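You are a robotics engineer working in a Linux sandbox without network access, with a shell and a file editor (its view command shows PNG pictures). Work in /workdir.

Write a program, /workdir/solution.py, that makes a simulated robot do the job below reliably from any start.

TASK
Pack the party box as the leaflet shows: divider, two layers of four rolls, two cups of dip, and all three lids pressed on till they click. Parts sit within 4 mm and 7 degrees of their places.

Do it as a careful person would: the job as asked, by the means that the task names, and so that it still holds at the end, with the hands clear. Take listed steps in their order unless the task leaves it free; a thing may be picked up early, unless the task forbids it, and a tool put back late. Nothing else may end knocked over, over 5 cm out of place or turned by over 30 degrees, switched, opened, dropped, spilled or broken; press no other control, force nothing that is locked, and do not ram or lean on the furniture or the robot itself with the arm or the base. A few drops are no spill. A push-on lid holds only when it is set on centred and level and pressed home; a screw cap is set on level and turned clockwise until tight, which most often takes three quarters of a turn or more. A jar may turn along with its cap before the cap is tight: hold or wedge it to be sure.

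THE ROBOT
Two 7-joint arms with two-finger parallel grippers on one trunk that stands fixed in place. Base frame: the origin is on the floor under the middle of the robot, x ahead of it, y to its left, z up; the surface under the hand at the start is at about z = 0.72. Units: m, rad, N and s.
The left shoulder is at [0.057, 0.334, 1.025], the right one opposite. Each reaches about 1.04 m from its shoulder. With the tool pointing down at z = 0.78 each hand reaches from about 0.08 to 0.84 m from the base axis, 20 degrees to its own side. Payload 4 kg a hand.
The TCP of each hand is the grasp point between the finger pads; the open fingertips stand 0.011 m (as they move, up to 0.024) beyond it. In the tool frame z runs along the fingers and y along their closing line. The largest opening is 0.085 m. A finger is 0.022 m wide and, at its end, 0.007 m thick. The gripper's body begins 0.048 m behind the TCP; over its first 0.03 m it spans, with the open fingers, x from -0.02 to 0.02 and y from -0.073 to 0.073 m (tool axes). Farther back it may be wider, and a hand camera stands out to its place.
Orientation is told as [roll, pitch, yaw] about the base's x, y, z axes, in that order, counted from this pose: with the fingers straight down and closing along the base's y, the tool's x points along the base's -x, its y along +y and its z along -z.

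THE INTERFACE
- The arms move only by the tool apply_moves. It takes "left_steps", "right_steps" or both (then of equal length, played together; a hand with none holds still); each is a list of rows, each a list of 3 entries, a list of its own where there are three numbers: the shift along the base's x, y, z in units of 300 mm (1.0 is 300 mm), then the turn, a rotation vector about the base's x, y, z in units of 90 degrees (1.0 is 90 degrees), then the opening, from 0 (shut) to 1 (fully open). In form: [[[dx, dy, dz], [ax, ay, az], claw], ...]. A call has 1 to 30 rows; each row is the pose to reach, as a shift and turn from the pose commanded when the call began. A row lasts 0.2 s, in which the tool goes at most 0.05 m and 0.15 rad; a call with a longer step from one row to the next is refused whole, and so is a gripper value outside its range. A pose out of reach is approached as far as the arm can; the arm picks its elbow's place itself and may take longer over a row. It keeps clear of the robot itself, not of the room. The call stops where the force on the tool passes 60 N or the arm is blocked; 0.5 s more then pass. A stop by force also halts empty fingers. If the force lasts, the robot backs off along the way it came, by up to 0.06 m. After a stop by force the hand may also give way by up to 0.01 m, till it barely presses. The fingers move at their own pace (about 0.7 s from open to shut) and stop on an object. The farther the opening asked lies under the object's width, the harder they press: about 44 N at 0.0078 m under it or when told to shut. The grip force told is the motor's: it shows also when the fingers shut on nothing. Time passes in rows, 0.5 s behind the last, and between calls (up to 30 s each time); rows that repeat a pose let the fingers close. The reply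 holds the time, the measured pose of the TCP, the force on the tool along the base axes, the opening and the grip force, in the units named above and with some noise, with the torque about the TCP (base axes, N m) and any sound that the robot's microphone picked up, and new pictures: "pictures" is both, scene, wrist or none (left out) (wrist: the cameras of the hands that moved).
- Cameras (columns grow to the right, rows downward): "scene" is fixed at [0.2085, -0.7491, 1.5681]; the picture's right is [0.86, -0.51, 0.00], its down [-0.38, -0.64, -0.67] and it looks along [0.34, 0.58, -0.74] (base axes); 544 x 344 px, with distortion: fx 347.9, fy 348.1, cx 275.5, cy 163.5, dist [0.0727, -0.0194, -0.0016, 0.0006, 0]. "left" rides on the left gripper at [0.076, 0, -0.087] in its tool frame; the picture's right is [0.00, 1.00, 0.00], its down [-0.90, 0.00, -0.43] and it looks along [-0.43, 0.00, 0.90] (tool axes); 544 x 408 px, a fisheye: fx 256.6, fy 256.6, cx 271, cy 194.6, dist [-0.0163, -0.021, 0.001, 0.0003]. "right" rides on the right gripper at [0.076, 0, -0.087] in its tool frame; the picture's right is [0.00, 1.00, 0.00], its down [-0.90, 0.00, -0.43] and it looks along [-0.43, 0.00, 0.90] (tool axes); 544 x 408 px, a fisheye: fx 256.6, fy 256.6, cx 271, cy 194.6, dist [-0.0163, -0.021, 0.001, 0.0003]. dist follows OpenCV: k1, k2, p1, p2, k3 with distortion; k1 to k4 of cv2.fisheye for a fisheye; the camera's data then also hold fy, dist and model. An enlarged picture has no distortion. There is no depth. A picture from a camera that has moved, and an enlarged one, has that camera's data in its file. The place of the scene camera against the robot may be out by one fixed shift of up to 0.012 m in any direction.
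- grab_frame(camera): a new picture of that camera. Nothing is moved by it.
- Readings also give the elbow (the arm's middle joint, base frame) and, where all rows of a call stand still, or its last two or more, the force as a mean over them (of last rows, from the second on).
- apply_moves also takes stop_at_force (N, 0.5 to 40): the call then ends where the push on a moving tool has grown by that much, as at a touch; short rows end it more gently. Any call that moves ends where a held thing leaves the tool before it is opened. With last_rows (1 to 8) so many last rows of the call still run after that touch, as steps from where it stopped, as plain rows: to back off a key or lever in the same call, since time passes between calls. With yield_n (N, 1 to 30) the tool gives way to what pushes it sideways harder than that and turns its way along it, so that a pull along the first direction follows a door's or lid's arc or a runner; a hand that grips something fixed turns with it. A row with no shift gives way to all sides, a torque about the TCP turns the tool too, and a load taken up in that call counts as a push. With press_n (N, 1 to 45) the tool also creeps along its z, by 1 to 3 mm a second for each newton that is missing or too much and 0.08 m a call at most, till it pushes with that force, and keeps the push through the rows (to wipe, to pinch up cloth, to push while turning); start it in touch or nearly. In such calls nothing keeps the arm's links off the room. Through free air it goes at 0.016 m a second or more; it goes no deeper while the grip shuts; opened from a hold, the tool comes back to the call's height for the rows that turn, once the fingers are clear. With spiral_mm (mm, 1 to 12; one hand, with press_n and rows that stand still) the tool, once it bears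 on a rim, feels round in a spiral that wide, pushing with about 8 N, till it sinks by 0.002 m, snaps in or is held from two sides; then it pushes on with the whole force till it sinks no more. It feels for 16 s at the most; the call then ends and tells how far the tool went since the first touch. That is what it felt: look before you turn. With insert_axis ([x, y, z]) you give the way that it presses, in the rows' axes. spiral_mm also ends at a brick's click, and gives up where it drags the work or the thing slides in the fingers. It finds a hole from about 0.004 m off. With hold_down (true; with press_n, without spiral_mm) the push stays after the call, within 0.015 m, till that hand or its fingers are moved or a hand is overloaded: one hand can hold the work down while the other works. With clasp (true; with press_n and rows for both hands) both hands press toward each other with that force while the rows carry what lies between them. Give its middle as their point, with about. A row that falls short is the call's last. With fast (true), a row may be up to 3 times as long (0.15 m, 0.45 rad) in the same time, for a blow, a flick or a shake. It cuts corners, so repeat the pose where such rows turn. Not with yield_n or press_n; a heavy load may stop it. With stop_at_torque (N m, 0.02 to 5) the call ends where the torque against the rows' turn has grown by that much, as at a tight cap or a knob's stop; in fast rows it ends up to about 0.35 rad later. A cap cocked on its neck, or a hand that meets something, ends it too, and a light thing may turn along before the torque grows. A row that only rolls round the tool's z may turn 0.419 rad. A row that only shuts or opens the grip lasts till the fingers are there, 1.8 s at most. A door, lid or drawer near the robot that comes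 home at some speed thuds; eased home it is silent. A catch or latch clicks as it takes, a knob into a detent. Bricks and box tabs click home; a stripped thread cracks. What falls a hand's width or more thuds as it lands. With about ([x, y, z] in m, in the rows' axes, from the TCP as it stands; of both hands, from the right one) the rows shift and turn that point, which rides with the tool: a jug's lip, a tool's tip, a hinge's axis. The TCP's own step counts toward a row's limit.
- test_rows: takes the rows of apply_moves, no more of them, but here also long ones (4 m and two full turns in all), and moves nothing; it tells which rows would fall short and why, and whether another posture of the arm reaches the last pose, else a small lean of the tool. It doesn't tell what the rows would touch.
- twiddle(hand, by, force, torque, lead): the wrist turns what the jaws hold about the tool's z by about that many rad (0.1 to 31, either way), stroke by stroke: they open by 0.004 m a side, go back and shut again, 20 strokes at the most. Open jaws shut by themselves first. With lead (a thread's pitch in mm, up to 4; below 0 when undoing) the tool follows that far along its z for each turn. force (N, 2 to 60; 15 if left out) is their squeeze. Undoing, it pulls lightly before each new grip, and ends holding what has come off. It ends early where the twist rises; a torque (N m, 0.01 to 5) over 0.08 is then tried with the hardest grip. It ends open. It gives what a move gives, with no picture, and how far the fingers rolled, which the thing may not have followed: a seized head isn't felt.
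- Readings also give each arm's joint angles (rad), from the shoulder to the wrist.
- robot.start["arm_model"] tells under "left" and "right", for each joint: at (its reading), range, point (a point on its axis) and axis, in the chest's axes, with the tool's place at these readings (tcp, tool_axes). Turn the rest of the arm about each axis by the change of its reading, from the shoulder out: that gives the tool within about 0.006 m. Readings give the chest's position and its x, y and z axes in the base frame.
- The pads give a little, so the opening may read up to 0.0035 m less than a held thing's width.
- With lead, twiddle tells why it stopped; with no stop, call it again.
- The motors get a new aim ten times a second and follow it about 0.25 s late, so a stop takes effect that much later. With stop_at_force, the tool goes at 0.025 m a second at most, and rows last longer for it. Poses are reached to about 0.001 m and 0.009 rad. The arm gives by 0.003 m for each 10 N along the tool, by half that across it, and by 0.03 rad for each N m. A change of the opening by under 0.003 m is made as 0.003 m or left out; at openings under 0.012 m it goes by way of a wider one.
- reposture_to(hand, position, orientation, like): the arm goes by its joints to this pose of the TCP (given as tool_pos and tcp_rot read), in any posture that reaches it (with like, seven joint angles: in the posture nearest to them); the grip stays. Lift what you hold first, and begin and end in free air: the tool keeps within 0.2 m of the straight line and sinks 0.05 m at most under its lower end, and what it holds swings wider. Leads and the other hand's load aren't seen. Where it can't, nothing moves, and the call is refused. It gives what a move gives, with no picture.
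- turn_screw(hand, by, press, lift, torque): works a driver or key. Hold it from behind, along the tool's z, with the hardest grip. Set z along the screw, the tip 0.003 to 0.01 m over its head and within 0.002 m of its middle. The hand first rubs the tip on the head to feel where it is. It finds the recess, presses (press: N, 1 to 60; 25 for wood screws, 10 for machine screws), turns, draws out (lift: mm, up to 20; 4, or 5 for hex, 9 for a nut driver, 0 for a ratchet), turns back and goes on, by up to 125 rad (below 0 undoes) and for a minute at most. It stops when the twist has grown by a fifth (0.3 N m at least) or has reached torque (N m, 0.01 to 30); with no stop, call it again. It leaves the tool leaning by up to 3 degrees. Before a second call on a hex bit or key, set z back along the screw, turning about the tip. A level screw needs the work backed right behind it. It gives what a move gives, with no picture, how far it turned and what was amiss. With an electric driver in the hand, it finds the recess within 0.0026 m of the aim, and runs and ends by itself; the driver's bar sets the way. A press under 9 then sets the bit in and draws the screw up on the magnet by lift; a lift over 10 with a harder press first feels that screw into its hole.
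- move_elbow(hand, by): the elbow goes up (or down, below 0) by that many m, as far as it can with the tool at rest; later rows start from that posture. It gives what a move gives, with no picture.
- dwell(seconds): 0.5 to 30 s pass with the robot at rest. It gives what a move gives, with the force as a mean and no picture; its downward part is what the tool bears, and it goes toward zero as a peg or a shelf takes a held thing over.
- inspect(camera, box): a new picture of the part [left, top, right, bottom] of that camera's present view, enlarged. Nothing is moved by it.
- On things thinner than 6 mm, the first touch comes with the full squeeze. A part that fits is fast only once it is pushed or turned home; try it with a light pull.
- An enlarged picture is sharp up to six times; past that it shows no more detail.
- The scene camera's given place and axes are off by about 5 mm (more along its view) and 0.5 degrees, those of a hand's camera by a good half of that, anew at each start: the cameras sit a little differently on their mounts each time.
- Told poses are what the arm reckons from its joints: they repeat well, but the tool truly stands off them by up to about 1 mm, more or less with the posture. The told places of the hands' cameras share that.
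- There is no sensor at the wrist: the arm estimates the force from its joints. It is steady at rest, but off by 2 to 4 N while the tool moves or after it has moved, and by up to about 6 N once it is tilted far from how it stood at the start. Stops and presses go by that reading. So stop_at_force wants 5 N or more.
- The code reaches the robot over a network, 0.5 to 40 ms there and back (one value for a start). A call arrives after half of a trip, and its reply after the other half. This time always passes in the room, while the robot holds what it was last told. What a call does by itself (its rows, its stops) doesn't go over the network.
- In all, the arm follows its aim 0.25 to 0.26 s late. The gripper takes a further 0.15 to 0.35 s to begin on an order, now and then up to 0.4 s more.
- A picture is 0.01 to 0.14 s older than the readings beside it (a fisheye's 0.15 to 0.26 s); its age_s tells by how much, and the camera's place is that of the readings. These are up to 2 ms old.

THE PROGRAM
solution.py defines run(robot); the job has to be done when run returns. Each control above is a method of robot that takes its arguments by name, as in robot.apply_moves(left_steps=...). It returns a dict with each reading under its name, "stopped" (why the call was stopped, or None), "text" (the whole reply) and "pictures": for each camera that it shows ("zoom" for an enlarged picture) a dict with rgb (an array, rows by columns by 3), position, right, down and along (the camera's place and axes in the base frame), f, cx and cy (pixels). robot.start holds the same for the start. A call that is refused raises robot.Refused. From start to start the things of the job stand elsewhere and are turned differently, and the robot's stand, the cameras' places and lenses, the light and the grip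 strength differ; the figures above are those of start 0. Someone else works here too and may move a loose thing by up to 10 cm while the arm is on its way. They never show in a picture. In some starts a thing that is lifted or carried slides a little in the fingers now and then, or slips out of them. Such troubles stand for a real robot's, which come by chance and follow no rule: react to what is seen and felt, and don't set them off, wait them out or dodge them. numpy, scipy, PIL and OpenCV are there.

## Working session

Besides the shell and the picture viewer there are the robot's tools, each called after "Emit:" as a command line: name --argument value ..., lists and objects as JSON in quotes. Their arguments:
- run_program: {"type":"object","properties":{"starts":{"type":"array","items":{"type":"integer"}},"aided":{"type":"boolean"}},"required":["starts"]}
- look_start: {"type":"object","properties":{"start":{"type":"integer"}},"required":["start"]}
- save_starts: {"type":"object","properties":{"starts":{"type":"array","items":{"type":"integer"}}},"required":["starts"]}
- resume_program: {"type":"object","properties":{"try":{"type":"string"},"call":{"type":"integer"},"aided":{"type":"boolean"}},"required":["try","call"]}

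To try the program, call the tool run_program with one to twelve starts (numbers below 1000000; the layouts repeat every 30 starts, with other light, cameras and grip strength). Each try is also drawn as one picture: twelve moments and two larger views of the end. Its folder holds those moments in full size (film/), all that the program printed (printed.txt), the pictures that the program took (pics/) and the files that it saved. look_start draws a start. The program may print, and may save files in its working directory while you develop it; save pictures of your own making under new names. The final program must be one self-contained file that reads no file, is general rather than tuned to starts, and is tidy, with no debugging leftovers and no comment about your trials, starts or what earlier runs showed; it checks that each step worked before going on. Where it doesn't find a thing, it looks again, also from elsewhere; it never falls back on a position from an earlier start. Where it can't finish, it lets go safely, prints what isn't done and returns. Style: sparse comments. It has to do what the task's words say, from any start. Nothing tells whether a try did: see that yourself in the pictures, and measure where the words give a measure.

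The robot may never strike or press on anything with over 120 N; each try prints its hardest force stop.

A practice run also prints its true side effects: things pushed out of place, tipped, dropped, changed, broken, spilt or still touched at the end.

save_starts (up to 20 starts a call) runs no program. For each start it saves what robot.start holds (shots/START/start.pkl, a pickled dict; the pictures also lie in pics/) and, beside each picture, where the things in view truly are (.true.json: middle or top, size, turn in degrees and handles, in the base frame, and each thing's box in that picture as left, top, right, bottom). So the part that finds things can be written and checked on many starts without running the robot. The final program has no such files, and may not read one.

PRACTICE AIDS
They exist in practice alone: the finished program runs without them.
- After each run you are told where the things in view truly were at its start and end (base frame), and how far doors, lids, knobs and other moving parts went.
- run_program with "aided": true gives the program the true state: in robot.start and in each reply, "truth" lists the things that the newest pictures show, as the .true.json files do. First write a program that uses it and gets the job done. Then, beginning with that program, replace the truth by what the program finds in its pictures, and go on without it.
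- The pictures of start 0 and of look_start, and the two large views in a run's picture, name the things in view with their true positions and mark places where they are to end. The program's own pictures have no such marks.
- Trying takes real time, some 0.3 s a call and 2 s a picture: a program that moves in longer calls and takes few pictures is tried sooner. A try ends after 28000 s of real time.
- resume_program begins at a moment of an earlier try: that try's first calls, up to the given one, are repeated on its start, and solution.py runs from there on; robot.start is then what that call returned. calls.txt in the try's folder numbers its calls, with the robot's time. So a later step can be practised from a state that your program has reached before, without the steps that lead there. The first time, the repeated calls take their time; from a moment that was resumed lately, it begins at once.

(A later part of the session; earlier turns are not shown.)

```bash
cd /workdir; sed -n 1,430p dev/src/4job.py
```

```text
LINER_AT = 35 * MM
FLUTES = (-15.5 * MM, 15.5 * MM, -46.5 * MM, 46.5 * MM)
CUPS_AT = (-68.5 * MM, 29.7 * MM)
SEATED = 4.2 * MM


def around(point, radius):
    return point + radius * np.array([X, -X, Y, -Y])


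def fingertips(point, r, opening):
    """The pose of a hand, turned by r, whose fingertips are over this point and reach down to it."""
    return point + r.apply(Z) * tips(opening) + abs(r.apply(X)[2]) * 11 * MM * Z, r


def resting(shape, at, yaw=0.0):
    return Pose(level(at, FLOOR + shape.height), yaw)


def roll_fits(view, place):
    starts = [place.moved(place.rot.apply(X) * x * MM) for x in (0, -8, 8)]
    return [fit([view], Roll, start, 'xya', (4, 2.5, 1.5, 1)) for start in starts]


class Packer:
    def __init__(self, robot):
        self.arms = Arm(robot, 'right'), Arm(robot, 'left')
        self.box, self.rim = None, Box
        self.overview, self.sightings = [], {}
        self.empty, self.coaxed = list(FLUTES), []

    clicks = property(lambda self: sum(arm.clicks for arm in self.arms))

    # Finding things

    def use(self, arm):
        if arm is not self.arm:
            self.arm.park()
            self.arm = arm

    def spot(self, u, v, z, turn=0.0):
        """A place in the box, with a yaw that suits the hand."""
        return Pose(level(self.box([u, v, 0]), z), handy(self.box.yaw + turn))

    def middle(self):
        return self.box.at if self.box else np.array([0.47, -0.2, TABLE])

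    def is_loose(self, shape, pose):
        return shape is Box or (np.abs(self.box.local(pose.at)[:2]) > (0.11, 0.07)).any()

    def survey(self, points):
        self.sightings = {}
        self.overview = [(self.arm.look(level(p, TABLE), 0.44, ahead=0.09, tilt=15 * DEG), p) for p in points]

    def sighted(self, shape):
        if shape not in self.sightings:
            self.sightings[shape] = kept = []
            for view, point in self.overview:
                for pose in detect(view, shape, resting(shape, point).at, 0.3, 16):
                    if self.is_loose(shape, pose) and all(apart(pose.at, other.at) > shape.spacing for other in kept):
                        kept.append(pose)
            kept.sort(key=lambda pose: -pose.score)
            kept[:] = [pose for pose in kept if pose.score > kept[0].score - 0.25]
            log('sighted', shape.name, len(kept), kept)
        return self.sightings[shape]

    def facing(self, shape, pose):
        """The hand's yaw and lead for a look. A box lid in the hand is held so that it frames the box."""
        if self.arm.load is BoxLid:
            return handy(pose.yaw), CAMERA[0]
        return handy(pose.yaw + np.pi / 2) if shape in (Box, BoxLid) else np.pi, 0.03

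    def examine(self, shape, guess):
        """Looks closely at a thing and follows it if it was moved. Gives its pose and the picture."""
        height = 0.19
        for _ in range(5):
            view = self.arm.look(guess.at, height, *self.facing(shape, guess))
            pose = fit([view], shape, guess, shape.free, (6, 3, 1.5, 1))
            if not shape.is_at(view, pose) or pose.score < 0.9:
                found = detect(view, shape, guess.at, 0.17, guesses=[pose])
                found = [p for p in found if self.is_loose(shape, p) or not self.is_loose(shape, guess)]
                found = [p for p in found if p.merit > 0.5 * found[0].merit]
                log('search', shape.name, height, pose, found)
                pose = min(found, key=lambda p: apart(p.at, guess.at), default=None)
            if pose is None:
                if height > 0.2:
                    break
                height = 0.34
                continue
            pose = Pose(pose.at, guess.yaw + wrap(pose.yaw - guess.yaw))
            if height < 0.2 and apart(pose.at, guess.at) < 30 * MM:
                return pose, view
            guess, height = pose, 0.19
        return None, None

    def find(self, shape, choose=lambda sightings: sightings[0]):
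        sweeps = ([(0, 0)] if shape is Box else [(0, -0.28), (0, 0.3)], [(0.1, -0.4), (0.1, 0), (0.1, 0.4)],
                  [(-0.12, 0.4), (-0.12, 0), (-0.12, -0.4)], None)
        for sweep in sweeps:
            while self.sighted(shape):
                guess = choose(self.sighted(shape))
                self.sighted(shape).remove(guess)
                pose, view = self.examine(shape, guess)
                if pose:
                    return pose, view
            if sweep:
                self.survey([self.middle() + (x, y, 0) for x, y in sweep])
        raise Trouble(f'no {shape.name} to be found')

    def see_box(self):
        pose, view = self.examine(Box, self.box)
        if pose is None:
            self.overview, self.sightings = [], {}
            pose, view = self.find(Box)
        log('box', pose, apart(pose.at, self.box.at) / MM) if apart(pose.at, self.box.at) > 3 * MM else None
        guess = Pose(level(pose.at, RIM), self.box.yaw + wrap(pose.yaw - self.box.yaw))
        self.box = fit([view], Box, guess, 'xya', (1.5, 1))
        return view

    def calibrate(self, arm):
        """Finds the box and, from seeing it in several ways, how the camera sits on the hand."""
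        self.use(arm)
        self.sightings = {Box: [self.box] if self.box else []}
        stands = (180, 0.3, 0), (110, 0.22, 0), (180, 0.2, 0.1), (180, 0.2, -0.1), (250, 0.22, 0), (180, 0.16, 0)
        for x, y in ((0, 0), (0.1, 0.1), (0, 0), (0, -0.25), (0, 0.3), (-0.1, 0), (0, 0)):
            for guess in self.sighted(Box)[:1]:
                views = [arm.look(guess.at, height, yaw * DEG, side=side) for yaw, height, side in stands]
                box = fit(views, Box, Pose(level(guess.at, RIM), guess.yaw), 'xya', (7, 5, 3, 1.5, 0.8), arm.mount)
                scores = [fit([view], Box, box, 'z', (1,)).score for view in views]
                log('mount', arm.side, np.round(arm.mount[:3] / MM, 1), np.round(arm.mount[3:] / DEG, 2), box, np.round(scores, 2))
                if min(scores) > 0.6 and (np.abs(arm.mount) < MOUNT_PLAY).all():
                    ways = [Pose(box.at, box.yaw + turn) for turn in (0, np.pi)]
                    log('ribs', [[round(Box.ribbed(view, way)) for view in views] for way in ways])
                    self.box = max(ways, key=lambda way: sum(Box.ribbed(view, way) for view in views))
                    return
                arm.mount[:] = 0
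            self.survey([self.middle() + (x, y, 0)])
        raise Trouble('the box cannot be seen clearly')

    def prepare(self):
        right, left = self.arms
        left.posture(*PARKS['left'])
        right.posture(np.array([0.42, -0.25, 1.06]), turned(np.pi))
        self.calibrate(right)
        self.calibrate(left)
        self.use(right)
        self.overview, self.sightings = [], {}

    def still_there(self, view):
        box = fit([view], self.rim, self.box, 'xya', (2.5, 1.2, 0.8))
        log('  box', np.round(self.box.local(box.at)[:2] / MM, 2), round((box.yaw - self.box.yaw) / DEG, 2), round(box.score, 2)) if box.score < 0.7 or apart(box.at, self.box.at) > MM else None
        if box.score < 0.45 or apart(box.at, self.box.at) > 2.5 * MM:
            return False
        self.box = box
        return True

    def visit(self, approach):
        """Goes to a pose by the box, anew if the box was moved meanwhile. Gives the picture from there."""
        for _ in range(4):
            view = approach()
            if self.still_there(view):
                return view
            self.see_box()
        raise Trouble('the box does not stay in its place')

    # Handling things

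    def roomy_yaw(self, shape, pose, view):
        """The way to take a round thing for which the fingers come down on the plainest ground."""
        spots = np.array([(x * MM, s * (shape.radius + y * MM), -shape.depth)
                          for s in (-1, 1) for x in range(-12, 13, 3) for y in range(4, 19, 2)])

        def cost(yaw):
            way = Pose(pose.at, yaw)
            tones = np.log(view.sample(view.rgb.sum(-1), way(spots)) + 30).reshape(2, -1)
            return np.ptp(tones, axis=1).sum() + 10 * abs(self.arm.pitch([way])) + 0.1 * abs(yaw - np.pi)
        return min(np.arange(90, 271, 15) * DEG, key=cost)

    def fetch(self, shape, goal):
        """Finds a part, with the arm that best reaches both it and its goal."""
        def choose(sightings):
            def effort(choice):
                arm, pose = choice
                strain = arm.strain([p.moved(0.03 * Z) for p in (pose, goal)], margin=0.02)
                return strain + 0.005 * (arm is not self.arm) + 0.01 * apart(pose.at, goal.at) - 0.1 * pose.score
            arm, pose = min(((arm, pose) for arm in self.arms for pose in sightings), key=effort)
            self.use(arm)
            return pose
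        return self.find(shape, choose)

    def close_on(self, shape):
        """Tells whether the jaws have closed on the part."""
        arm = self.arm
        for opening in shape.openings[1:]:
            arm.grip(opening * MM)
        if shape is Roll:
            # The jaws end a little wider with each grip, then much narrower: only that grip holds a roll.
            before = 0
            for _ in range(10):
                arm.grip(24 * MM)
                arm.grip(19.9 * MM)
                if arm.width < max(before - 0.25 * MM, 19.65 * MM):
                    break
                before = arm.width
            log('grip', arm.width, arm.squeeze)
            return 18 * MM < arm.width < 20.35 * MM
        log('grip', arm.width, arm.squeeze, arm.pos[2], arm.read('wrist_force'))
        return abs(arm.width - shape.width) < max(2 * MM, 0.07 * shape.width) and arm.squeeze > 4

    def pick(self, shape, pose, first, goal):
        """Picks up a part that was seen in the `first` picture."""
        arm = self.arm
        pose = Pose(pose.at, handy(pose.yaw) if 'a' in shape.free else self.roomy_yaw(shape, pose, first))
        pitch = Rot.from_rotvec(arm.pitch([pose.moved(0.03 * Z), goal.moved(0.04 * Z)]) * Y)
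        arm.source, arm.opening = pose, shape.openings[0] * MM
        above = (shape.depth + 25 * MM) * Z

        p, r = fingertips(pose.at - shape.depth * Z, pose.rot * pitch, shape.width)
        arm.travel(p + above, r, hold=3)
        view = arm.view()
        top = fit([first, view], shape, pose, shape.free + 'z', (4, 2, 1.2)).at[2]
        log('  top', round((top - FLOOR - shape.height) / MM, 1))
        top = min((FLOOR + shape.height, TABLE + shape.height, top), key=lambda z: abs(z - top) + 3 * MM * (z == top))
        near = fit([view], shape, Pose(level(pose.at, top), pose.yaw), shape.free, (3, 1.5, 1))
        log('near', shape.name, near, np.round((near.at - pose.at) / MM, 1), 'pitch', round(pitch.as_rotvec()[1] / DEG))
        if apart(near.at, pose.at) > 4 * MM or not confirmed(view, shape, near):
            raise Slip

        arm.source = pose = near
        p, r = fingertips(pose.at - shape.depth * Z, pose.rot * pitch, shape.width)
        arm.go(p + above - 5 * MM * Z, r)
        if arm.go(p, r, step=0.005, stop_at_force=7):
            log('  pick stopped', round((arm.pos[2] - p[2]) / MM, 1))
            if arm.pos[2] > p[2] + 0.7 * shape.depth:
                raise Slip
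            # A finger may stand on a tray's edge, and pass it with the jaws narrower.
            arm.shift(3 * MM * Z)
            arm.grip(shape.openings[1] * MM)
            if arm.go(p, r, step=0.002, stop_at_force=7):
                log('  pick stopped again', round((arm.pos[2] - p[2]) / MM, 1))
                p[2] = max(p[2], arm.pos[2] + MM)
        arm.settle(p, r, 0.8 * MM)
        held = self.close_on(shape)
        if not held and shape is Roll:
            # It may lie against a tray's edge, which was then between the jaws.
            arm.grip(shape.openings[0] * MM)
            arm.settle(p + 6.5 * MM * Z, r, 0.8 * MM)
            held = self.close_on(shape)
        if not held:
            raise Slip
        arm.load = shape
        arm.hold(pose if shape.width > 15 * MM else Pose.of(pose.at, arm.rot * pitch.inv()))
        self.rise()

    def regard(self, view, zoom=False):
        """Measures how the load sits in the hand."""
        arm, expected = self.arm, self.arm.carried()
        shape = IN_HAND.get(arm.load, arm.load)
        pose = max((fit([view], shape, expected, shape.loose, reaches) for reaches in ((1, 0.6), (3, 2, 1.2, 0.8))),
                   key=lambda p: p.score)
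        sinks = 'z' in shape.loose
        if pose.score < (0.75 if sinks else 0.55):
            starts = [expected.moved(expected.rot.apply([x, 0, z]) * MM) for x in (-6, 0, 6) for z in {0, -5 * sinks}]
            poses = [fit([view], shape, start, shape.loose, (4, 2, 1.2, 0.8)) for start in starts]
            pose = max([pose] + poses, key=lambda p: p.score - 10 * np.linalg.norm(p.at - expected.at))
        if pose.score < 0.45:
            log('not in hand', pose)
            raise Slip
        if zoom:
            view = arm.zoom(view, around(pose.at - shape.height / 2 * Z, shape.size + 6 * MM))
            pose = fit([view], shape, pose, shape.loose, (1, 0.6, 0.4))
        log('held', shape.name, np.round(expected.local(pose.at) / MM, 1), np.round((expected.rot.inv() * pose.rot).as_rotvec() / DEG, 1), round(pose.score, 2)) if pose.score < 0.75 or np.linalg.norm(expected.local(pose.at)) > 1.5 * MM else None
        arm.hold(pose)
        return view

    def hover(self, goal, z, turn=0.0):
        """The load over its goal, with its bottom at this height."""
        return Pose(level(goal.at, z + self.arm.load.height), goal.yaw + turn)

    def over(self, goal, z):
        """The load over its goal, with the fingertips at this height."""
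        p, r = self.arm.hand_for(goal)
        lowest = min((p + r.apply([x, 0, -tips(self.arm.width)]))[2] for x in (-11 * MM, 11 * MM))
        return goal.moved((z - lowest) * Z)

    def bring(self, aim, gap=5 * MM):
        """Carries the load over its place, a gap above the rim."""
        def approach():
            arm.travel(*arm.hand_for(self.hover(aim(), RIM + gap)), hold=3)
            return arm.view()

        arm = self.arm
        if arm.load is not Roll:
            self.regard(self.see_box())
        return self.visit(approach)

    def home_in(self, goal, within):
        arm = self.arm
        p, r = arm.hand_for(goal)
        arm.settle(p, r, within, r.inv().apply(goal.at - arm.load.height * Z - p))

    def lower(self, goal, within=2.5 * MM):
        """Lowers the load until it stands on something. Tells whether that is at its goal."""
        arm = self.arm
        arm.shift((goal.at[2] - 1.5 * MM - arm.carried().at[2]) * Z, step=0.003, stop_at_force=8)
        log('lowered', round((arm.carried().at[2] - goal.at[2]) / MM, 1), arm.read('wrist_force'), bool(arm.reply['stopped']))
        return arm.carried().at[2] < goal.at[2] + within

    def rise(self):
        self.arm.go(level(self.arm.pos, self.arm.clear()), step=0.02)

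    def release(self, opening):
        self.arm.let_go(opening)
        self.rise()

    def poise(self, point, yaw):
        """Holds the shut fingertips just over a point in the box. Tells whether the box has stayed."""
        arm = self.arm
        arm.opening = 0.0
        p, r = fingertips(point, turned(yaw) * Rot.from_rotvec(arm.pitch([Pose(point + tips(0) * Z, yaw)]) * Y), 0)
        arm.travel(p + 25 * MM * Z, r, hold=3)
        if not self.still_there(arm.view()):
            return False
        arm.go(p + 4 * MM * Z, r, step=0.01, stop_at_force=8)
        if not arm.reply['stopped']:
            arm.settle(p + 4 * MM * Z, r, 0.7 * MM)
        return True

    def nudge(self, point, way, yaw=None, depth=4 * MM, bear=0.0):
        """Slides a thing by a light touch on its top. A stop takes the push off; `bear` restores it."""
        arm = self.arm
        if self.poise(point, handy(np.arctan2(way[1], way[0]) + np.pi / 2) if yaw is None else yaw):
            stopped = arm.shift(-(4 * MM + depth) * Z, step=0.0006, stop_at_force=6)
            log('  nudge', np.round(self.box.rot.inv().apply(way)[:2] / MM, 1), 'touch', round((arm.pos[2] - tips(0) - point[2]) / MM, 1), bool(arm.reply['stopped']), arm.read('wrist_force'))
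            if stopped and bear:
                arm.shift(-bear * Z)
                log('   bear', round((arm.pos[2] - tips(0) - point[2]) / MM, 1), arm.read('wrist_force'))
            p0 = arm.pos  #dev
            arm.shift(way, step=0.0008)
            log('   went', np.round(self.box.rot.inv().apply(arm.pos - p0) / MM, 1), np.round(self.box.rot.inv().apply(arm.read('wrist_force')), 1))
        self.rise()

    def push(self, point, yaw):
        """Presses on a lid until it clicks, or as hard as any lid could need."""
        arm, clicks = self.arm, self.arm.clicks
        if self.poise(point, yaw):
            lowest = arm.pos[2] - 12 * MM
            while arm.clicks == clicks and arm.read('wrist_force')[2] < 51 and arm.pos[2] > lowest:
                if arm.shift(-2.5 * MM * Z, step=0.0013, hold=1):
                    break
            log('  push', round((arm.pos[2] - lowest) / MM - 8, 1), arm.read('wrist_force'), arm.clicks > clicks)
        self.rise()

    # Parts that fell

    def find_fallen(self, shapes, lost, goal):
        """The topmost part near where one was lost, however it leans, measured from two sides."""
        def fits(views, guesses):
            found = [(shape, fit(views, shape, pose, 'xyzarp', (8, 5, 3, 1.5, 1))) for shape, pose in guesses]
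            log('fallen?', [(shape.__name__, pose) for shape, pose in sorted(found, key=lambda pair: -pair[1].score)[:8]])
            return [(shape, pose) for shape, pose in found if pose.score > 0.4 and pose.tilt < 46 * DEG
                    and TABLE - 20 * MM < pose.at[2] - shape.height < RIM + 15 * MM
                    and np.linalg.norm(pose.at + shape.height * Z - goal.at) > 10 * MM]

        def rank(pair):
            return pair[1].score + 3 * (pair[1].at[2] - pair[0].height - apart(pair[1].at, lost.at))

        view = self.arm.look(level(lost.at, TABLE), 0.36, ahead=0.0)
        found = fits([view], [(shape, Pose(pose.at, pose.yaw, heading(pose.yaw) * roll * DEG))
                              for shape in shapes for z in (0, 20 * MM, 45 * MM)
                              for pose in search(view, shape, level(lost.at, FLOOR + shape.height + z), 0.2, 4)
                              for roll in (-25, 0, 25)])
        if found:
            _, best = max(found, key=rank)
            views = [self.arm.look(level(best(0.2 * Z), TABLE), 0.24, handy(best.yaw), side=s) for s in (-0.05, 0.05)]
            found = fits(views, [(shape, pose) for shape, pose in found if apart(pose.at, best.at) < 60 * MM])
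            found = [(shape, pose) for shape, pose in found
                     if pose.score > 0.6 and pose.shown > 0.3 and any(shape.tinted(view, pose) for view in views)]
        return max(found, key=rank, default=(None, None))

    def reach_for(self, shape, pose, along):
        """Tells whether the fingertips get down beside a part that leans. A flat one is taken from straight above."""
        arm, point, r = self.arm, pose([along, 0, -shape.depth]), pose.rot
        if shape is LyingDivider:
            point, r = pose([along, 0, -1.5 * MM]) - (27 * MM * abs(r.apply(Y)[2]) + 3.5 * MM) * Z, turned(pose.yaw)
        up = r.apply(Z)
        p, arm.opening = point + tips(shape.width) * up, shape.openings[0] * MM
        arm.travel(p + max(40 * MM, (arm.clear() - p[2]) / up[2]) * up, r)
        if arm.go(p, r, step=0.004, stop_at_force=7):
            log('  touched', along, np.round((arm.pos - p) / MM, 1), arm.read('wrist_force'))
            arm.shift((tips(shape.width) - tips(arm.opening)) * up)
        return np.linalg.norm(arm.pos - p) < shape.depth

    def hand_over(self, along, goal):
        """The other hand takes by its faces the divider that this one holds by its edges, so far off its middle."""
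        giver, taker = self.arm, self.arms[self.arm is self.arms[0]]
        lean = 45 * DEG * X * np.sign(taker.shoulder[1])
        giver.travel(*giver.hand_for(Pose((0.45, self.box.at[1], RIM + 0.11), np.pi, lean)), hold=3)
        self.regard(giver.view())
        flat = giver.carried()
        rot = Rot.from_rotvec(-2 * lean) * flat.rot
        upright = Pose.of(flat(-1.5 * MM * Z) + rot.apply(Z) * Divider.height / 2, rot)
        pitch = Rot.from_rotvec(taker.pitch([goal.moved(0.04 * Z)]) * Y)
        p, r = upright([along - 46 * MM * np.sign(along), 0, tips(Divider.width) - Divider.depth]), rot * pitch
        self.arm, taker.opening, away = taker, Divider.openings[0] * MM, 70 * MM * rot.apply(Z)
        taker.travel(p + away, r)
        if taker.go(p, r, step=0.005, stop_at_force=10) or not self.close_on(Divider):
            taker.grip(Divider.openings[0] * MM)
            taker.shift(away)
            self.use(giver)
            self.start_over()
        log('taker', np.round((taker.pos - p) / MM, 1), pitch.as_rotvec()[1] / DEG)
        taker.load, taker.source = Divider, self.spot(LINER_AT, 0, FLOOR + Divider.height)
        taker.hold(Pose.of(upright.at, taker.rot * pitch.inv()))
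        giver.let_go(66 * MM)
        giver.shift(70 * MM * giver.rot.apply(Z))
        giver.park()

    def retrieve(self, shapes, lost, goal):
        """Takes up a part that fell and does not stand as it did. Tells whether there was one."""
        arm = self.arm
        shape, pose = self.find_fallen(shapes, lost, goal)
        log('fallen', shape and shape.__name__, pose)
        if shape is None:
            return False
        stands = shape is not LyingDivider and pose.tilt < 3 * DEG and pose.at[2] < FLOOR + shape.height + 4 * MM
        if stands and self.is_loose(shape, pose):
```

```bash
cd /workdir; sed -n 431,846p dev/src/4job.py
```

```text
            return False
        arm.source = pose = Pose(pose.at, handy(pose.yaw), pose.lean)
        for along in np.array(shape.holds) * MM:
            if self.reach_for(shape, pose, along) and self.close_on(shape):
                break
        else:
            raise Slip
        arm.load = shape
        arm.hold(pose)
        arm.go(level(arm.pos, arm.clear() + 40 * MM), step=0.02)
        arm.go(arm.pos, turned(pose.yaw), hold=3)
        self.regard(arm.view())
        if shape is LyingDivider:
            self.hand_over(along, goal)
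        return True

    def attempt(self, shape, aim, place, secure):
        """Takes a part, places it and makes sure of it; again if it was moved away, slipped or went astray."""
        astray = lost = None
        for _ in range(10):
            try:
                if not (lost and shape in FALLEN and self.retrieve(FALLEN[shape], lost, aim())):
                    self.pick(shape, *(astray or self.fetch(shape, aim())), aim())
                place()
            except Slip:
                arm = self.arm
                log('SLIP', shape.name, arm.pos, bool(arm.load))
                print(f'The {shape.name}', 'slipped from the hand.' if arm.load else 'has to be taken anew.')
                last = arm.carried() if arm.load else arm.source
                lost = last if arm.load or lost else None
                self.release(max(arm.opening, shape.openings[1] * MM))
                if self.is_loose(shape, last):
                    astray, self.sightings[shape] = None, [resting(shape, last.at, last.yaw)]
                    continue
            try:
                astray = secure()
                if not astray:
                    return
            except Missing:
                log('MISSING', shape.name)
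                astray, lost = None, lost or aim()
            print(f'The {shape.name} is not in its place and is taken anew.')
        raise Trouble(f'the {shape.name} could not be put in its place')

    def stray(self, shape, aim, free):
        """A part that does not sit in its place, with the picture of it."""
        view, goal = self.see_box(), aim()
        pose = fit([view], shape, goal, free, (4, 2.5, 1.5, 1))
        log('CHECK', shape.name, np.round(self.box.local(pose.at) / MM, 1), np.round((goal.rot.inv() * pose.rot).as_rotvec() / DEG, 1), round(pose.score, 2))
        if pose.score < 0.5:
            raise Missing(f'the {shape.name} is not in its place')
        if apart(pose.at, goal.at) > 3.2 * MM or abs(pose.at[2] - goal.at[2]) > 3.2 * MM or pose.tilt > 3 * DEG:
            return pose, view
        return None

    def put_back(self):
        """Sets the load down where it was taken."""
        arm = self.arm
        try:
            if arm.load:
                opening = arm.load.openings[0] * MM
                arm.travel(*arm.hand_for(arm.source.moved(20 * MM * Z)))
                self.home_in(arm.source.moved(20 * MM * Z), 0.5 * MM)
                self.lower(arm.source.moved(1.5 * MM * Z))
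                self.release(opening)
        except Slip:
            self.release(arm.opening + 8 * MM)

    def start_over(self):
        """A part that will not go in may sit badly in the fingers, so it is taken anew."""
        self.put_back()
        raise Slip

    # The leaflet's steps

    def divider(self):
        def aim():
            return self.spot(Box.slot, 0, FLOOR + Divider.height, np.pi / 2)

        def enter(offsets):
            """Turned a little it passes rim and ribs, and the floor tells how far it has slid in the fingers."""
            arm, low = self.arm, RIM + Box.ribs + 9 * MM
            self.regard(self.bring(aim, 12 * MM))
            arm.go(*arm.hand_for(self.hover(aim(), RIM + 12 * MM, 20 * DEG)))
            if not self.lower(aim(), 16 * MM):
                return False
            standing = arm.carried()
            arm.hold(standing.moved((aim().at[2] - standing.at[2]) * Z))
            arm.go(*arm.hand_for(self.hover(aim(), low, 20 * DEG)), step=0.01)
            arm.go(*arm.hand_for(self.hover(aim(), low)))
            for near, far in offsets:
                arm.wait(2)
                view = arm.view()
                if not self.still_there(view) or not self.still_there(self.regard(view, zoom=True)):
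                    break
                goal = aim()
                lengthwise = goal.local(arm.carried().at)[0]
                goal = Pose(goal([lengthwise, (near + far) / 2, 0]), goal.yaw + (far - near) / 0.118)
                self.home_in(self.hover(goal, low), 0.25 * MM)
                stopped = arm.shift(-15 * MM * Z, step=0.0012, stop_at_force=6)
                log('  try', near / MM, far / MM, round(arm.carried().at[2]*1e3-54, 1), 'STOP' if stopped else 'in')
                if not stopped and self.lower(goal, 12 * MM):
                    return True
                arm.shift((low + Divider.height - arm.carried().at[2]) * Z)
            return False

        def slide_in():
            """Feels for the slot, more widely with the end that the camera does not see."""
            ends = [(near, near + skew) for near in (0, 0.4, -0.4) for skew in (0, 0.5, -0.5, 1, -1, 1.5, -1.5)]
            ends.sort(key=lambda end: np.hypot(1.5 * end[0], end[1] - end[0]))
            for i in range(0, len(ends), 5):
                if enter(np.array([(0, 0)] + ends[i:i + 5]) * MM):
                    return self.release(15 * MM)
                self.rise()
            self.start_over()

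        self.attempt(Divider, aim, slide_in, lambda: self.stray(Divider, aim, 'xya'))

    def liner_spot(self, layer):
        return self.spot(LINER_AT, 0, FLOOR + layer * Liner.height, np.pi / 2)

    def flute(self, layer, u):
        return self.spot(LINER_AT + u, 0, FLOOR + layer * Liner.height - 14 * MM, np.pi / 2)

    def liner(self, layer):
        def aim():
            return self.liner_spot(layer)

        def set_in():
            for _ in range(3):
                self.regard(self.bring(aim))
                self.home_in(self.hover(aim(), RIM + 3 * MM), 0.5 * MM)
                if self.lower(aim(), 3.5 * MM):
                    return self.release(15 * MM)
                self.rise()
            self.start_over()

        self.attempt(Liner, aim, set_in, lambda: self.stray(Liner, aim, 'xyzarp'))
        self.empty = list(FLUTES)

    def coax(self, roll, goal):
        """Nudges a roll toward its place, by one end if it lies askew, and more firmly if it stayed put before."""
        repeats = min(sum(np.linalg.norm(roll.at - at) < 1.2 * MM for at in self.coaxed), 2)
        self.coaxed.append(roll.at)
        askew = wrap(roll.yaw - goal.yaw)
        roll = Pose(roll.at, goal.yaw + askew)
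        points = np.outer((-25 * MM, 25 * MM) if abs(askew) > 5 * DEG else (0,), X)
        point = max(points, key=lambda point: apart(roll(point), goal(point)))
        along, across, _ = point - goal.local(roll(point))
        riding = abs(across) > 7 * MM
        # Pushed across, it rolls and so lags behind the finger.
        across += (4 + repeats) * MM * np.sign(across) * (abs(across) > 2.1 * MM)
        crest = roll(point) + (Roll.height + 4 * MM * riding) * Z
        self.nudge(crest, goal.rot.apply([along, across, 0]), goal.yaw, (2.8 + 0.6 * repeats) * MM, bear=MM)

    def roll(self, layer):
        top = FLOOR + layer * Liner.height

        def flute(u):
            return self.flute(layer, u)

        def aim():
            return flute(self.empty[0])

        def lay():
            """The fingers do not fit in a flute, and they need room from the divider and the wall."""
            arm = self.arm
            self.regard(self.bring(aim))
            room = (26 if layer == 1 else 19.5) * MM
            u = np.clip(LINER_AT + self.empty[0], Box.slot + 1.5 * MM + room, 100.5 * MM - room)
            rebound = layer * MM * (len(self.empty) == len(FLUTES))
            goal = self.over(self.spot(u, -rebound, top, np.pi / 2), top + (1 + layer * 0.7) * MM)
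            self.home_in(Pose(level(goal.at, arm.carried().at[2]), goal.yaw), 0.8 * MM)
            arm.go(*arm.hand_for(goal), step=0.005, stop_at_force=7)
            log('  lay', np.round(self.box.local(arm.carried().at) / MM, 1))
            self.release(24 * MM)

        def newest(view):
            """The roll in the box that is not one of those laid before."""
            def is_new(roll):
                laid = [flute(u) for u in FLUTES if u not in self.empty]
                ray = roll.at - view.eye
                behind = view.eye + ray * (aim().at[2] - view.eye[2]) / ray[2]
                old = any(apart(behind, p.at) < 10 * MM and abs(wrap(roll.yaw - p.yaw)) < 12 * DEG for p in laid)
                return Roll.is_at(view, roll) and not old

            rolls = list(filter(is_new, roll_fits(view, aim())))
            if not rolls:
                planes = [level(flute(0).at, top + z) for z in (-10 * MM, 10 * MM)]
                guesses = [guess for plane in planes for guess in search(view, Roll, plane, 0.08, 10)]
                rolls = list(filter(is_new, (fit([view], Roll, guess, 'xyza', (5, 3, 1.5, 1)) for guess in guesses)))
            return max(rolls, key=lambda roll: roll.score, default=None)

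        def bed():
            for _ in range(7):
                view = self.see_box()
                roll = newest(view)
                if roll is None:
                    raise Missing('a roll is not in its flute')
                log('CHECK', 'roll', np.round(self.box.local(roll.at) / MM, 1), round(wrap(roll.yaw - aim().yaw) / DEG, 1), round(roll.score, 2))
                self.empty.sort(key=lambda u: apart(flute(u).at, roll.at))
                goal = aim()
                askew = abs(wrap(roll.yaw - goal.yaw))
                if askew > 20 * DEG or abs(goal.local(roll.at)[1]) > 17 * MM or roll.at[2] > top:
                    return roll, view
                if roll.at[2] != goal.at[2]:
                    roll = fit([view], Roll, Pose(level(roll.at, goal.at[2]), roll.yaw), 'xya', (3, 1.5, 1))
                if apart(roll.at, goal.at) < 5 * MM and askew < 6 * DEG:
                    self.empty = sorted(self.empty[1:], key=abs)
                    return None
                self.coax(roll, goal)
            raise Trouble('a roll does not lie in its flute')

        self.attempt(Roll, aim, lay, bed)

    def see_layer(self, layer):
        """The rolls of a full layer, and how far their liner has been dragged along."""
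        def from_above():
            spot = self.liner_spot(layer)
            return self.arm.look(spot.at, 0.17, spot.yaw, ahead=0.0)

        for look in (self.see_box, lambda: self.visit(from_above)) * 2:
            view, spot = look(), self.liner_spot(layer)
            rolls = [max(roll_fits(view, self.flute(layer, u)), key=lambda roll: roll.score) for u in FLUTES]
            if all(Roll.is_at(view, roll) for roll in rolls):
                liner = fit([view], Liner, spot, 'xya', (4, 2.5, 1.5, 1))
                log('EVEN', np.round(self.box.rot.inv().apply(liner.at - spot.at)[:2] / MM, 1), round(liner.score, 2), *[f'{np.round(self.box.local(r.at)[:2] / MM - (35 + u / MM, 0), 1)}{r.score:.2f}' for r, u in zip(rolls, FLUTES)])
                for r in rolls: log('CHECK', 'roll', np.round(self.box.local(r.at) / MM, 1), 0, 'even')  #dev
                return rolls, (liner.at - spot.at) * (liner.score > 0.6)
        raise Trouble('a roll is not to be seen in its flute')

    def even_out(self, layer):
        """Nudges whatever lies worst until the liner is in its place, and the rolls are in theirs in box and liner."""
        def miss(roll, goal):
            offsets = [apart(roll.at, goal.at + side * drift / 2) for side in (-1, 1)]
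            return max(*offsets, abs(wrap(roll.yaw - goal.yaw)) * 0.5 * MM / DEG)

        for within in np.linspace(2.5, 4, 16) * MM:
            rolls, drift = self.see_layer(layer)
            goals = [self.flute(layer, u).moved(drift / 2) for u in FLUTES]
            worst = max(zip(rolls, goals), key=lambda pair: miss(*pair))
            if np.linalg.norm(drift) > within:
                spot = self.liner_spot(layer)
                self.nudge(spot.at + drift, -drift, spot.yaw, 2.5 * MM, bear=MM)
            elif miss(*worst) > within:
                self.coax(*worst)
            else:
                return
        raise Trouble('the rolls do not stay in their places')

    def cup_spot(self, side, above=0.0):
        return self.spot(CUPS_AT[0], side * CUPS_AT[1], FLOOR + Cup.height + above, np.pi / 2)

    def look_at_cup(self, side):
        return self.visit(lambda: self.arm.look(self.cup_spot(side).at, 0.15, self.cup_spot(side).yaw, ahead=0.0))

    def see_cup(self, side):
        view, spot = self.look_at_cup(side), self.cup_spot(side)
        cup = fit([view], Cup, spot, 'xy', (6, 3, 1.5))
        if not Cup.is_at(view, cup):
            cup = min(detect(view, Cup, spot.at, 0.035), key=lambda p: apart(p.at, spot.at), default=None)
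        if cup is None:
            raise Missing('a cup does not stand in its place')
        return fit([self.arm.zoom(view, around(cup.at, 0.036))], Cup, Pose(cup.at, spot.yaw), 'xy', (1.2, 0.6, 0.4))

    def see_lid(self, side):
        view, spot = self.look_at_cup(side), self.cup_spot(side, SEATED)
        rough = max((fit([view], FineLid, spot.moved(shift), 'xyz', (7, 4, 2)) for shift in around(0, 4 * MM)),
                    key=lambda lid: lid.score - 10 * abs(lid.at[2] - spot.at[2]))
        close = self.arm.zoom(view, around(spot.at, 0.044))
        starts = [Pose(level(rough.at, spot.at[2] + tilt * 25 * MM), spot.yaw, heading(spot.yaw + a) * tilt)
                  for tilt, count in ((0, 1), (8 * DEG, 6), (22 * DEG, 4))
                  for a in np.arange(count) * 2 * np.pi / count]
        lids = [fit([close], FineLid, start, 'xyzrp', (3, 2, 1.2, 0.6)) for start in starts]
        lid = max(lids, key=lambda lid: lid.score and np.exp(-(lid.misses / 0.4) ** 2).mean())
        log('lid', np.round(self.box.local(lid.at) / MM + (0, 0, 22), 1), np.round(self.box.rot.inv().apply(lid.rot.apply(Z))[:2] / DEG, 1), round(lid.score, 2))
        if lid.score < 0.4 or Cup.tinted(close, spot):
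            raise Missing('a lid does not lie on its cup')
        return lid

    def centre(self, side, see, within):
        """Slides a cup by the inner side of its rim or lid until it is in its place."""
        for leeway in np.linspace(-0.5, 1.2, 10).clip(0) * MM:
            pose = see(side)
            miss = level(self.cup_spot(side).at - pose.at, 0)
            u, v, _ = np.abs(self.box.rot.inv().apply(miss))
            log('cup', np.round(self.box.local(pose.at)[:2] / MM, 1), round(pose.score, 2))
            if np.hypot(u, v) < 2.4 * MM + leeway and v < within + leeway:
                return
            inner = pose.at - side * 14 * MM * self.box.rot.apply(Y)
            self.nudge(inner, miss + 0.4 * MM * unit(miss), bear=1.6 * MM + leeway)
        raise Trouble('a cup cannot be set in its place')

    def cup(self, side):
        def aim():
            return self.cup_spot(side)

        def stand():
            """The fingers do not fit beside it in the box, so they let go just over the rim."""
            arm = self.arm
            self.regard(self.bring(aim, 8 * MM), zoom=True)
            goal = self.over(aim(), RIM + 1.2 * MM)
            self.home_in(Pose(level(goal.at, arm.carried().at[2]), goal.yaw), 0.6 * MM)
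            if not arm.go(*arm.hand_for(goal), step=0.005, stop_at_force=8):
                self.home_in(goal, 0.4 * MM)
            log('release', np.round(self.box.local(arm.carried().at - Cup.height * arm.carried().rot.apply(Z)) / MM, 1), np.round(arm.carried().lean[:2] / DEG, 1))
            self.release(55 * MM)

        self.attempt(Cup, aim, stand, lambda: self.centre(side, self.see_cup, 1.3 * MM))

    def cup_lid(self, side):
        cup, clicks = self.cup_spot(side), self.clicks
        cup_in_box = self.box.local(cup.at)

        def approach():
            nonlocal cup
            cup = self.see_cup(side)
            self.arm.travel(*self.arm.hand_for(self.over(cup, RIM + 7.5 * MM)), hold=3)
            return self.arm.view()

        def set_on():
            self.regard(self.see_box(), zoom=True)
            self.regard(self.visit(approach), zoom=True)
            goal = self.over(cup, RIM + 1.5 * MM)
            self.arm.go(*self.arm.hand_for(goal), step=0.004, stop_at_force=8)
            self.home_in(goal, 0.2 * MM)
            cup_in_box[:] = self.box.local(cup.at)
            self.release(60 * MM)

        def seat():
            for _ in range(12):
                lid = self.see_lid(side)
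                miss = level(self.box(cup_in_box) - lid.at, 0)
                if lid.tilt < 2.5 * DEG and lid.at[2] < FLOOR + Cup.height + 6.5 * MM:
                    self.push(lid.at, lid.yaw)
                    if self.clicks > clicks:
                        return self.centre(side, self.see_lid, (1.3 if side < 0 else 2.4) * MM)
                elif 2.5 * DEG <= lid.tilt < 15 * DEG:
                    low = unit(level(lid.rot.apply(Z), 0))
                    self.nudge(lid(11.5 * MM * lid.rot.inv().apply(low)), -low * (np.linalg.norm(miss) + MM))
                else:
                    self.nudge(lid.at + 8 * MM * lid.tilt * Z, miss, depth=16 * MM * lid.tilt + 4 * MM)
            raise Trouble('a cup lid does not click')

        self.attempt(CupLid, lambda: self.cup_spot(side, SEATED), set_on, seat)

    def box_lid(self):
        clicks = self.clicks

        def aim():
            return self.spot(0, 0, RIM + BoxLid.home)

        def set_on():
            nonlocal clicks
            clicks = self.clicks
            for x, y in np.array([(0, 0), (0, 0), (0, 1), (0, -1), (1, 0), (-1, 0)]) * MM:
                self.regard(self.bring(aim, 25 * MM))
                goal = self.hover(aim().moved(self.box.rot.apply([x, y, 0])), RIM + 3 * MM)
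                self.arm.go(*self.arm.hand_for(goal), step=0.01)
                self.home_in(goal, 0.3 * MM)
                if self.lower(aim(), 3.5 * MM):
                    return self.release(30 * MM)
                self.rise()
            self.start_over()

        def press():
            for _ in range(4):
                lid, view = self.examine(BoxLid, aim())
                if lid is None:
                    raise Missing('the lid is not on the box')
                lid = fit([view], BoxLid, lid, 'xyzarp', (4, 2.5, 1.5, 1))
                log('CHECK', 'box lid', np.round(self.box.local(lid.at) / MM, 1), np.round(lid.lean / DEG, 1), round(lid.score, 2))
                if abs(lid.at[2] - aim().at[2]) > 3.5 * MM or lid.tilt > 2 * DEG:
                    break
                if self.clicks > clicks:
                    return None
                self.box, self.rim = Pose(level(lid.at, RIM), self.box.yaw + wrap(lid.yaw - self.box.yaw)), ShutBox
                self.push(aim().at, aim().yaw)
                self.rim = Box
            return lid, view

        self.attempt(BoxLid, aim, set_on, press)

    def steps(self):
        yield 'finding the box', self.prepare, ()
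        yield 'divider', self.divider, ()
        for layer in (1, 2):
            yield f'liner {layer}', self.liner, (layer,)
            for i in range(len(FLUTES)):
                yield f'roll {i + 1} of layer {layer}', self.roll, (layer,)
            yield f'evening out layer {layer}', self.even_out, (layer,)
        for i, side in enumerate((-1, 1)):
            yield f'cup {i + 1}', self.cup, (side,)
        for i, side in enumerate((-1, 1)):
            yield f'cup lid {i + 1}', self.cup_lid, (side,)
        yield 'box lid', self.box_lid, ()


def run(robot):
    packer = Packer(robot)
    steps = list(packer.steps())
    try:
        while steps:
            _, step, arguments = steps[0]
            if skip(steps[0][0]): steps.pop(0); continue  #dev
            log('==', steps[0][0], packer.arm.reply['clock'])
            step(*arguments)
            steps.pop(0)
        print('The box is packed and all three lids clicked.')
    except (Trouble, robot.Refused, ValueError) as trouble:
        print(f'Stopped: {trouble}. Not done:', ', '.join(name for name, _, _ in steps))
    try:
        packer.put_back()
        packer.arm.park()
    except (Trouble, robot.Refused) as trouble:
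        print(f'The arm could not be drawn back: {trouble}')
```

```bash
cd /workdir; ls runs | tail -8; tail -30 runs/082_start18/log.txt | cut -c1-220; tail -5 runs/082_start18/calls.txt | cut -c1-250
```

```text
081_start15
081_start8
082_start13
082_start16
082_start18
082_start19
082_start20
082_start21
000 == finding the box 0.0
000   elbow left 49 [-0.216  0.454 -0.438  1.496  0.197  1.236  2.894] None
000 posture left [-0.216  0.454 -0.438  1.496  0.197  1.236  2.894] [0.2361 0.3749 1.404 ]
000 posture left [-0.138 -0.194  0.005  1.508 -0.101  1.136  0.157] [-0.021   0.324   1.4379] [-0.14 -0.19 -0.    1.51 -0.1   1.13  0.15] None
000 posture right [ 0.     0.372 -0.71   1.421  0.241  1.436  2.433] [ 0.2089 -0.337   1.418 ]
000 posture right [ 0.154  0.152 -0.073  1.649  0.014  1.339 -0.225] [ 0.123  -0.3259  1.4411] [ 0.21  0.15  0.    1.65  0.    1.34 -0.21] None
001 sighted box 1 [[486.5 -178.6 779.4 a89.8 s1.00]]
007 mount right [ 1.   2.3 -0.3] [-0.1   0.02 -0.3 ] [484.2 -179.8 782.0 a90.0 s1.00] [1. 1. 1. 1. 1. 1.]
007 ribs [[90, 90, 90, 90, 90, 90], [-6, -1, -7, -5, -4, -2]]
008   elbow left 14 [ 0.838  0.892 -0.319  0.667  0.251  1.611 -1.038] None
009   elbow left 17 [ 0.757  0.866 -0.223  0.96   0.173  1.337  0.276] None
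013 mount left [ 2.4 -1.3  1.9] [0.36 0.43 0.19] [484.8 -180.6 782.0 a90.0 s1.00] [1. 1. 1. 1. 1. 1.]
013 ribs [[90, 90, 90, 90, 90, 90], [-1, -12, -3, -25, -10, -11]]
013 == divider 43.9
013 sighted divider 0 []
015 sighted divider 1 [[394.0 -575.9 778.0 a177.2 s1.00]]
017   top -0.7
017 near divider [394.0 -575.4 778.0 a176.9 s1.00] [-0.2  0.   0. ] pitch 0
017 grip 0.0028 32.5 0.7824 [-1.5  2.4 -1.3]
017 DROP divider 0.39 [429.1 -422.9 850.9 a171.1 s0.00]
017 SLIP divider [ 0.4291 -0.4229  0.8554] True
017 STOP stopped in row 3 (right hand): the held thing left the tool; the commanded pose is now the measured one
52 100.5 s apply_moves
53 101.5 s apply_moves
54 102.4 s apply_moves
55 103.7 s apply_moves
56 106.5 s apply_moves
```

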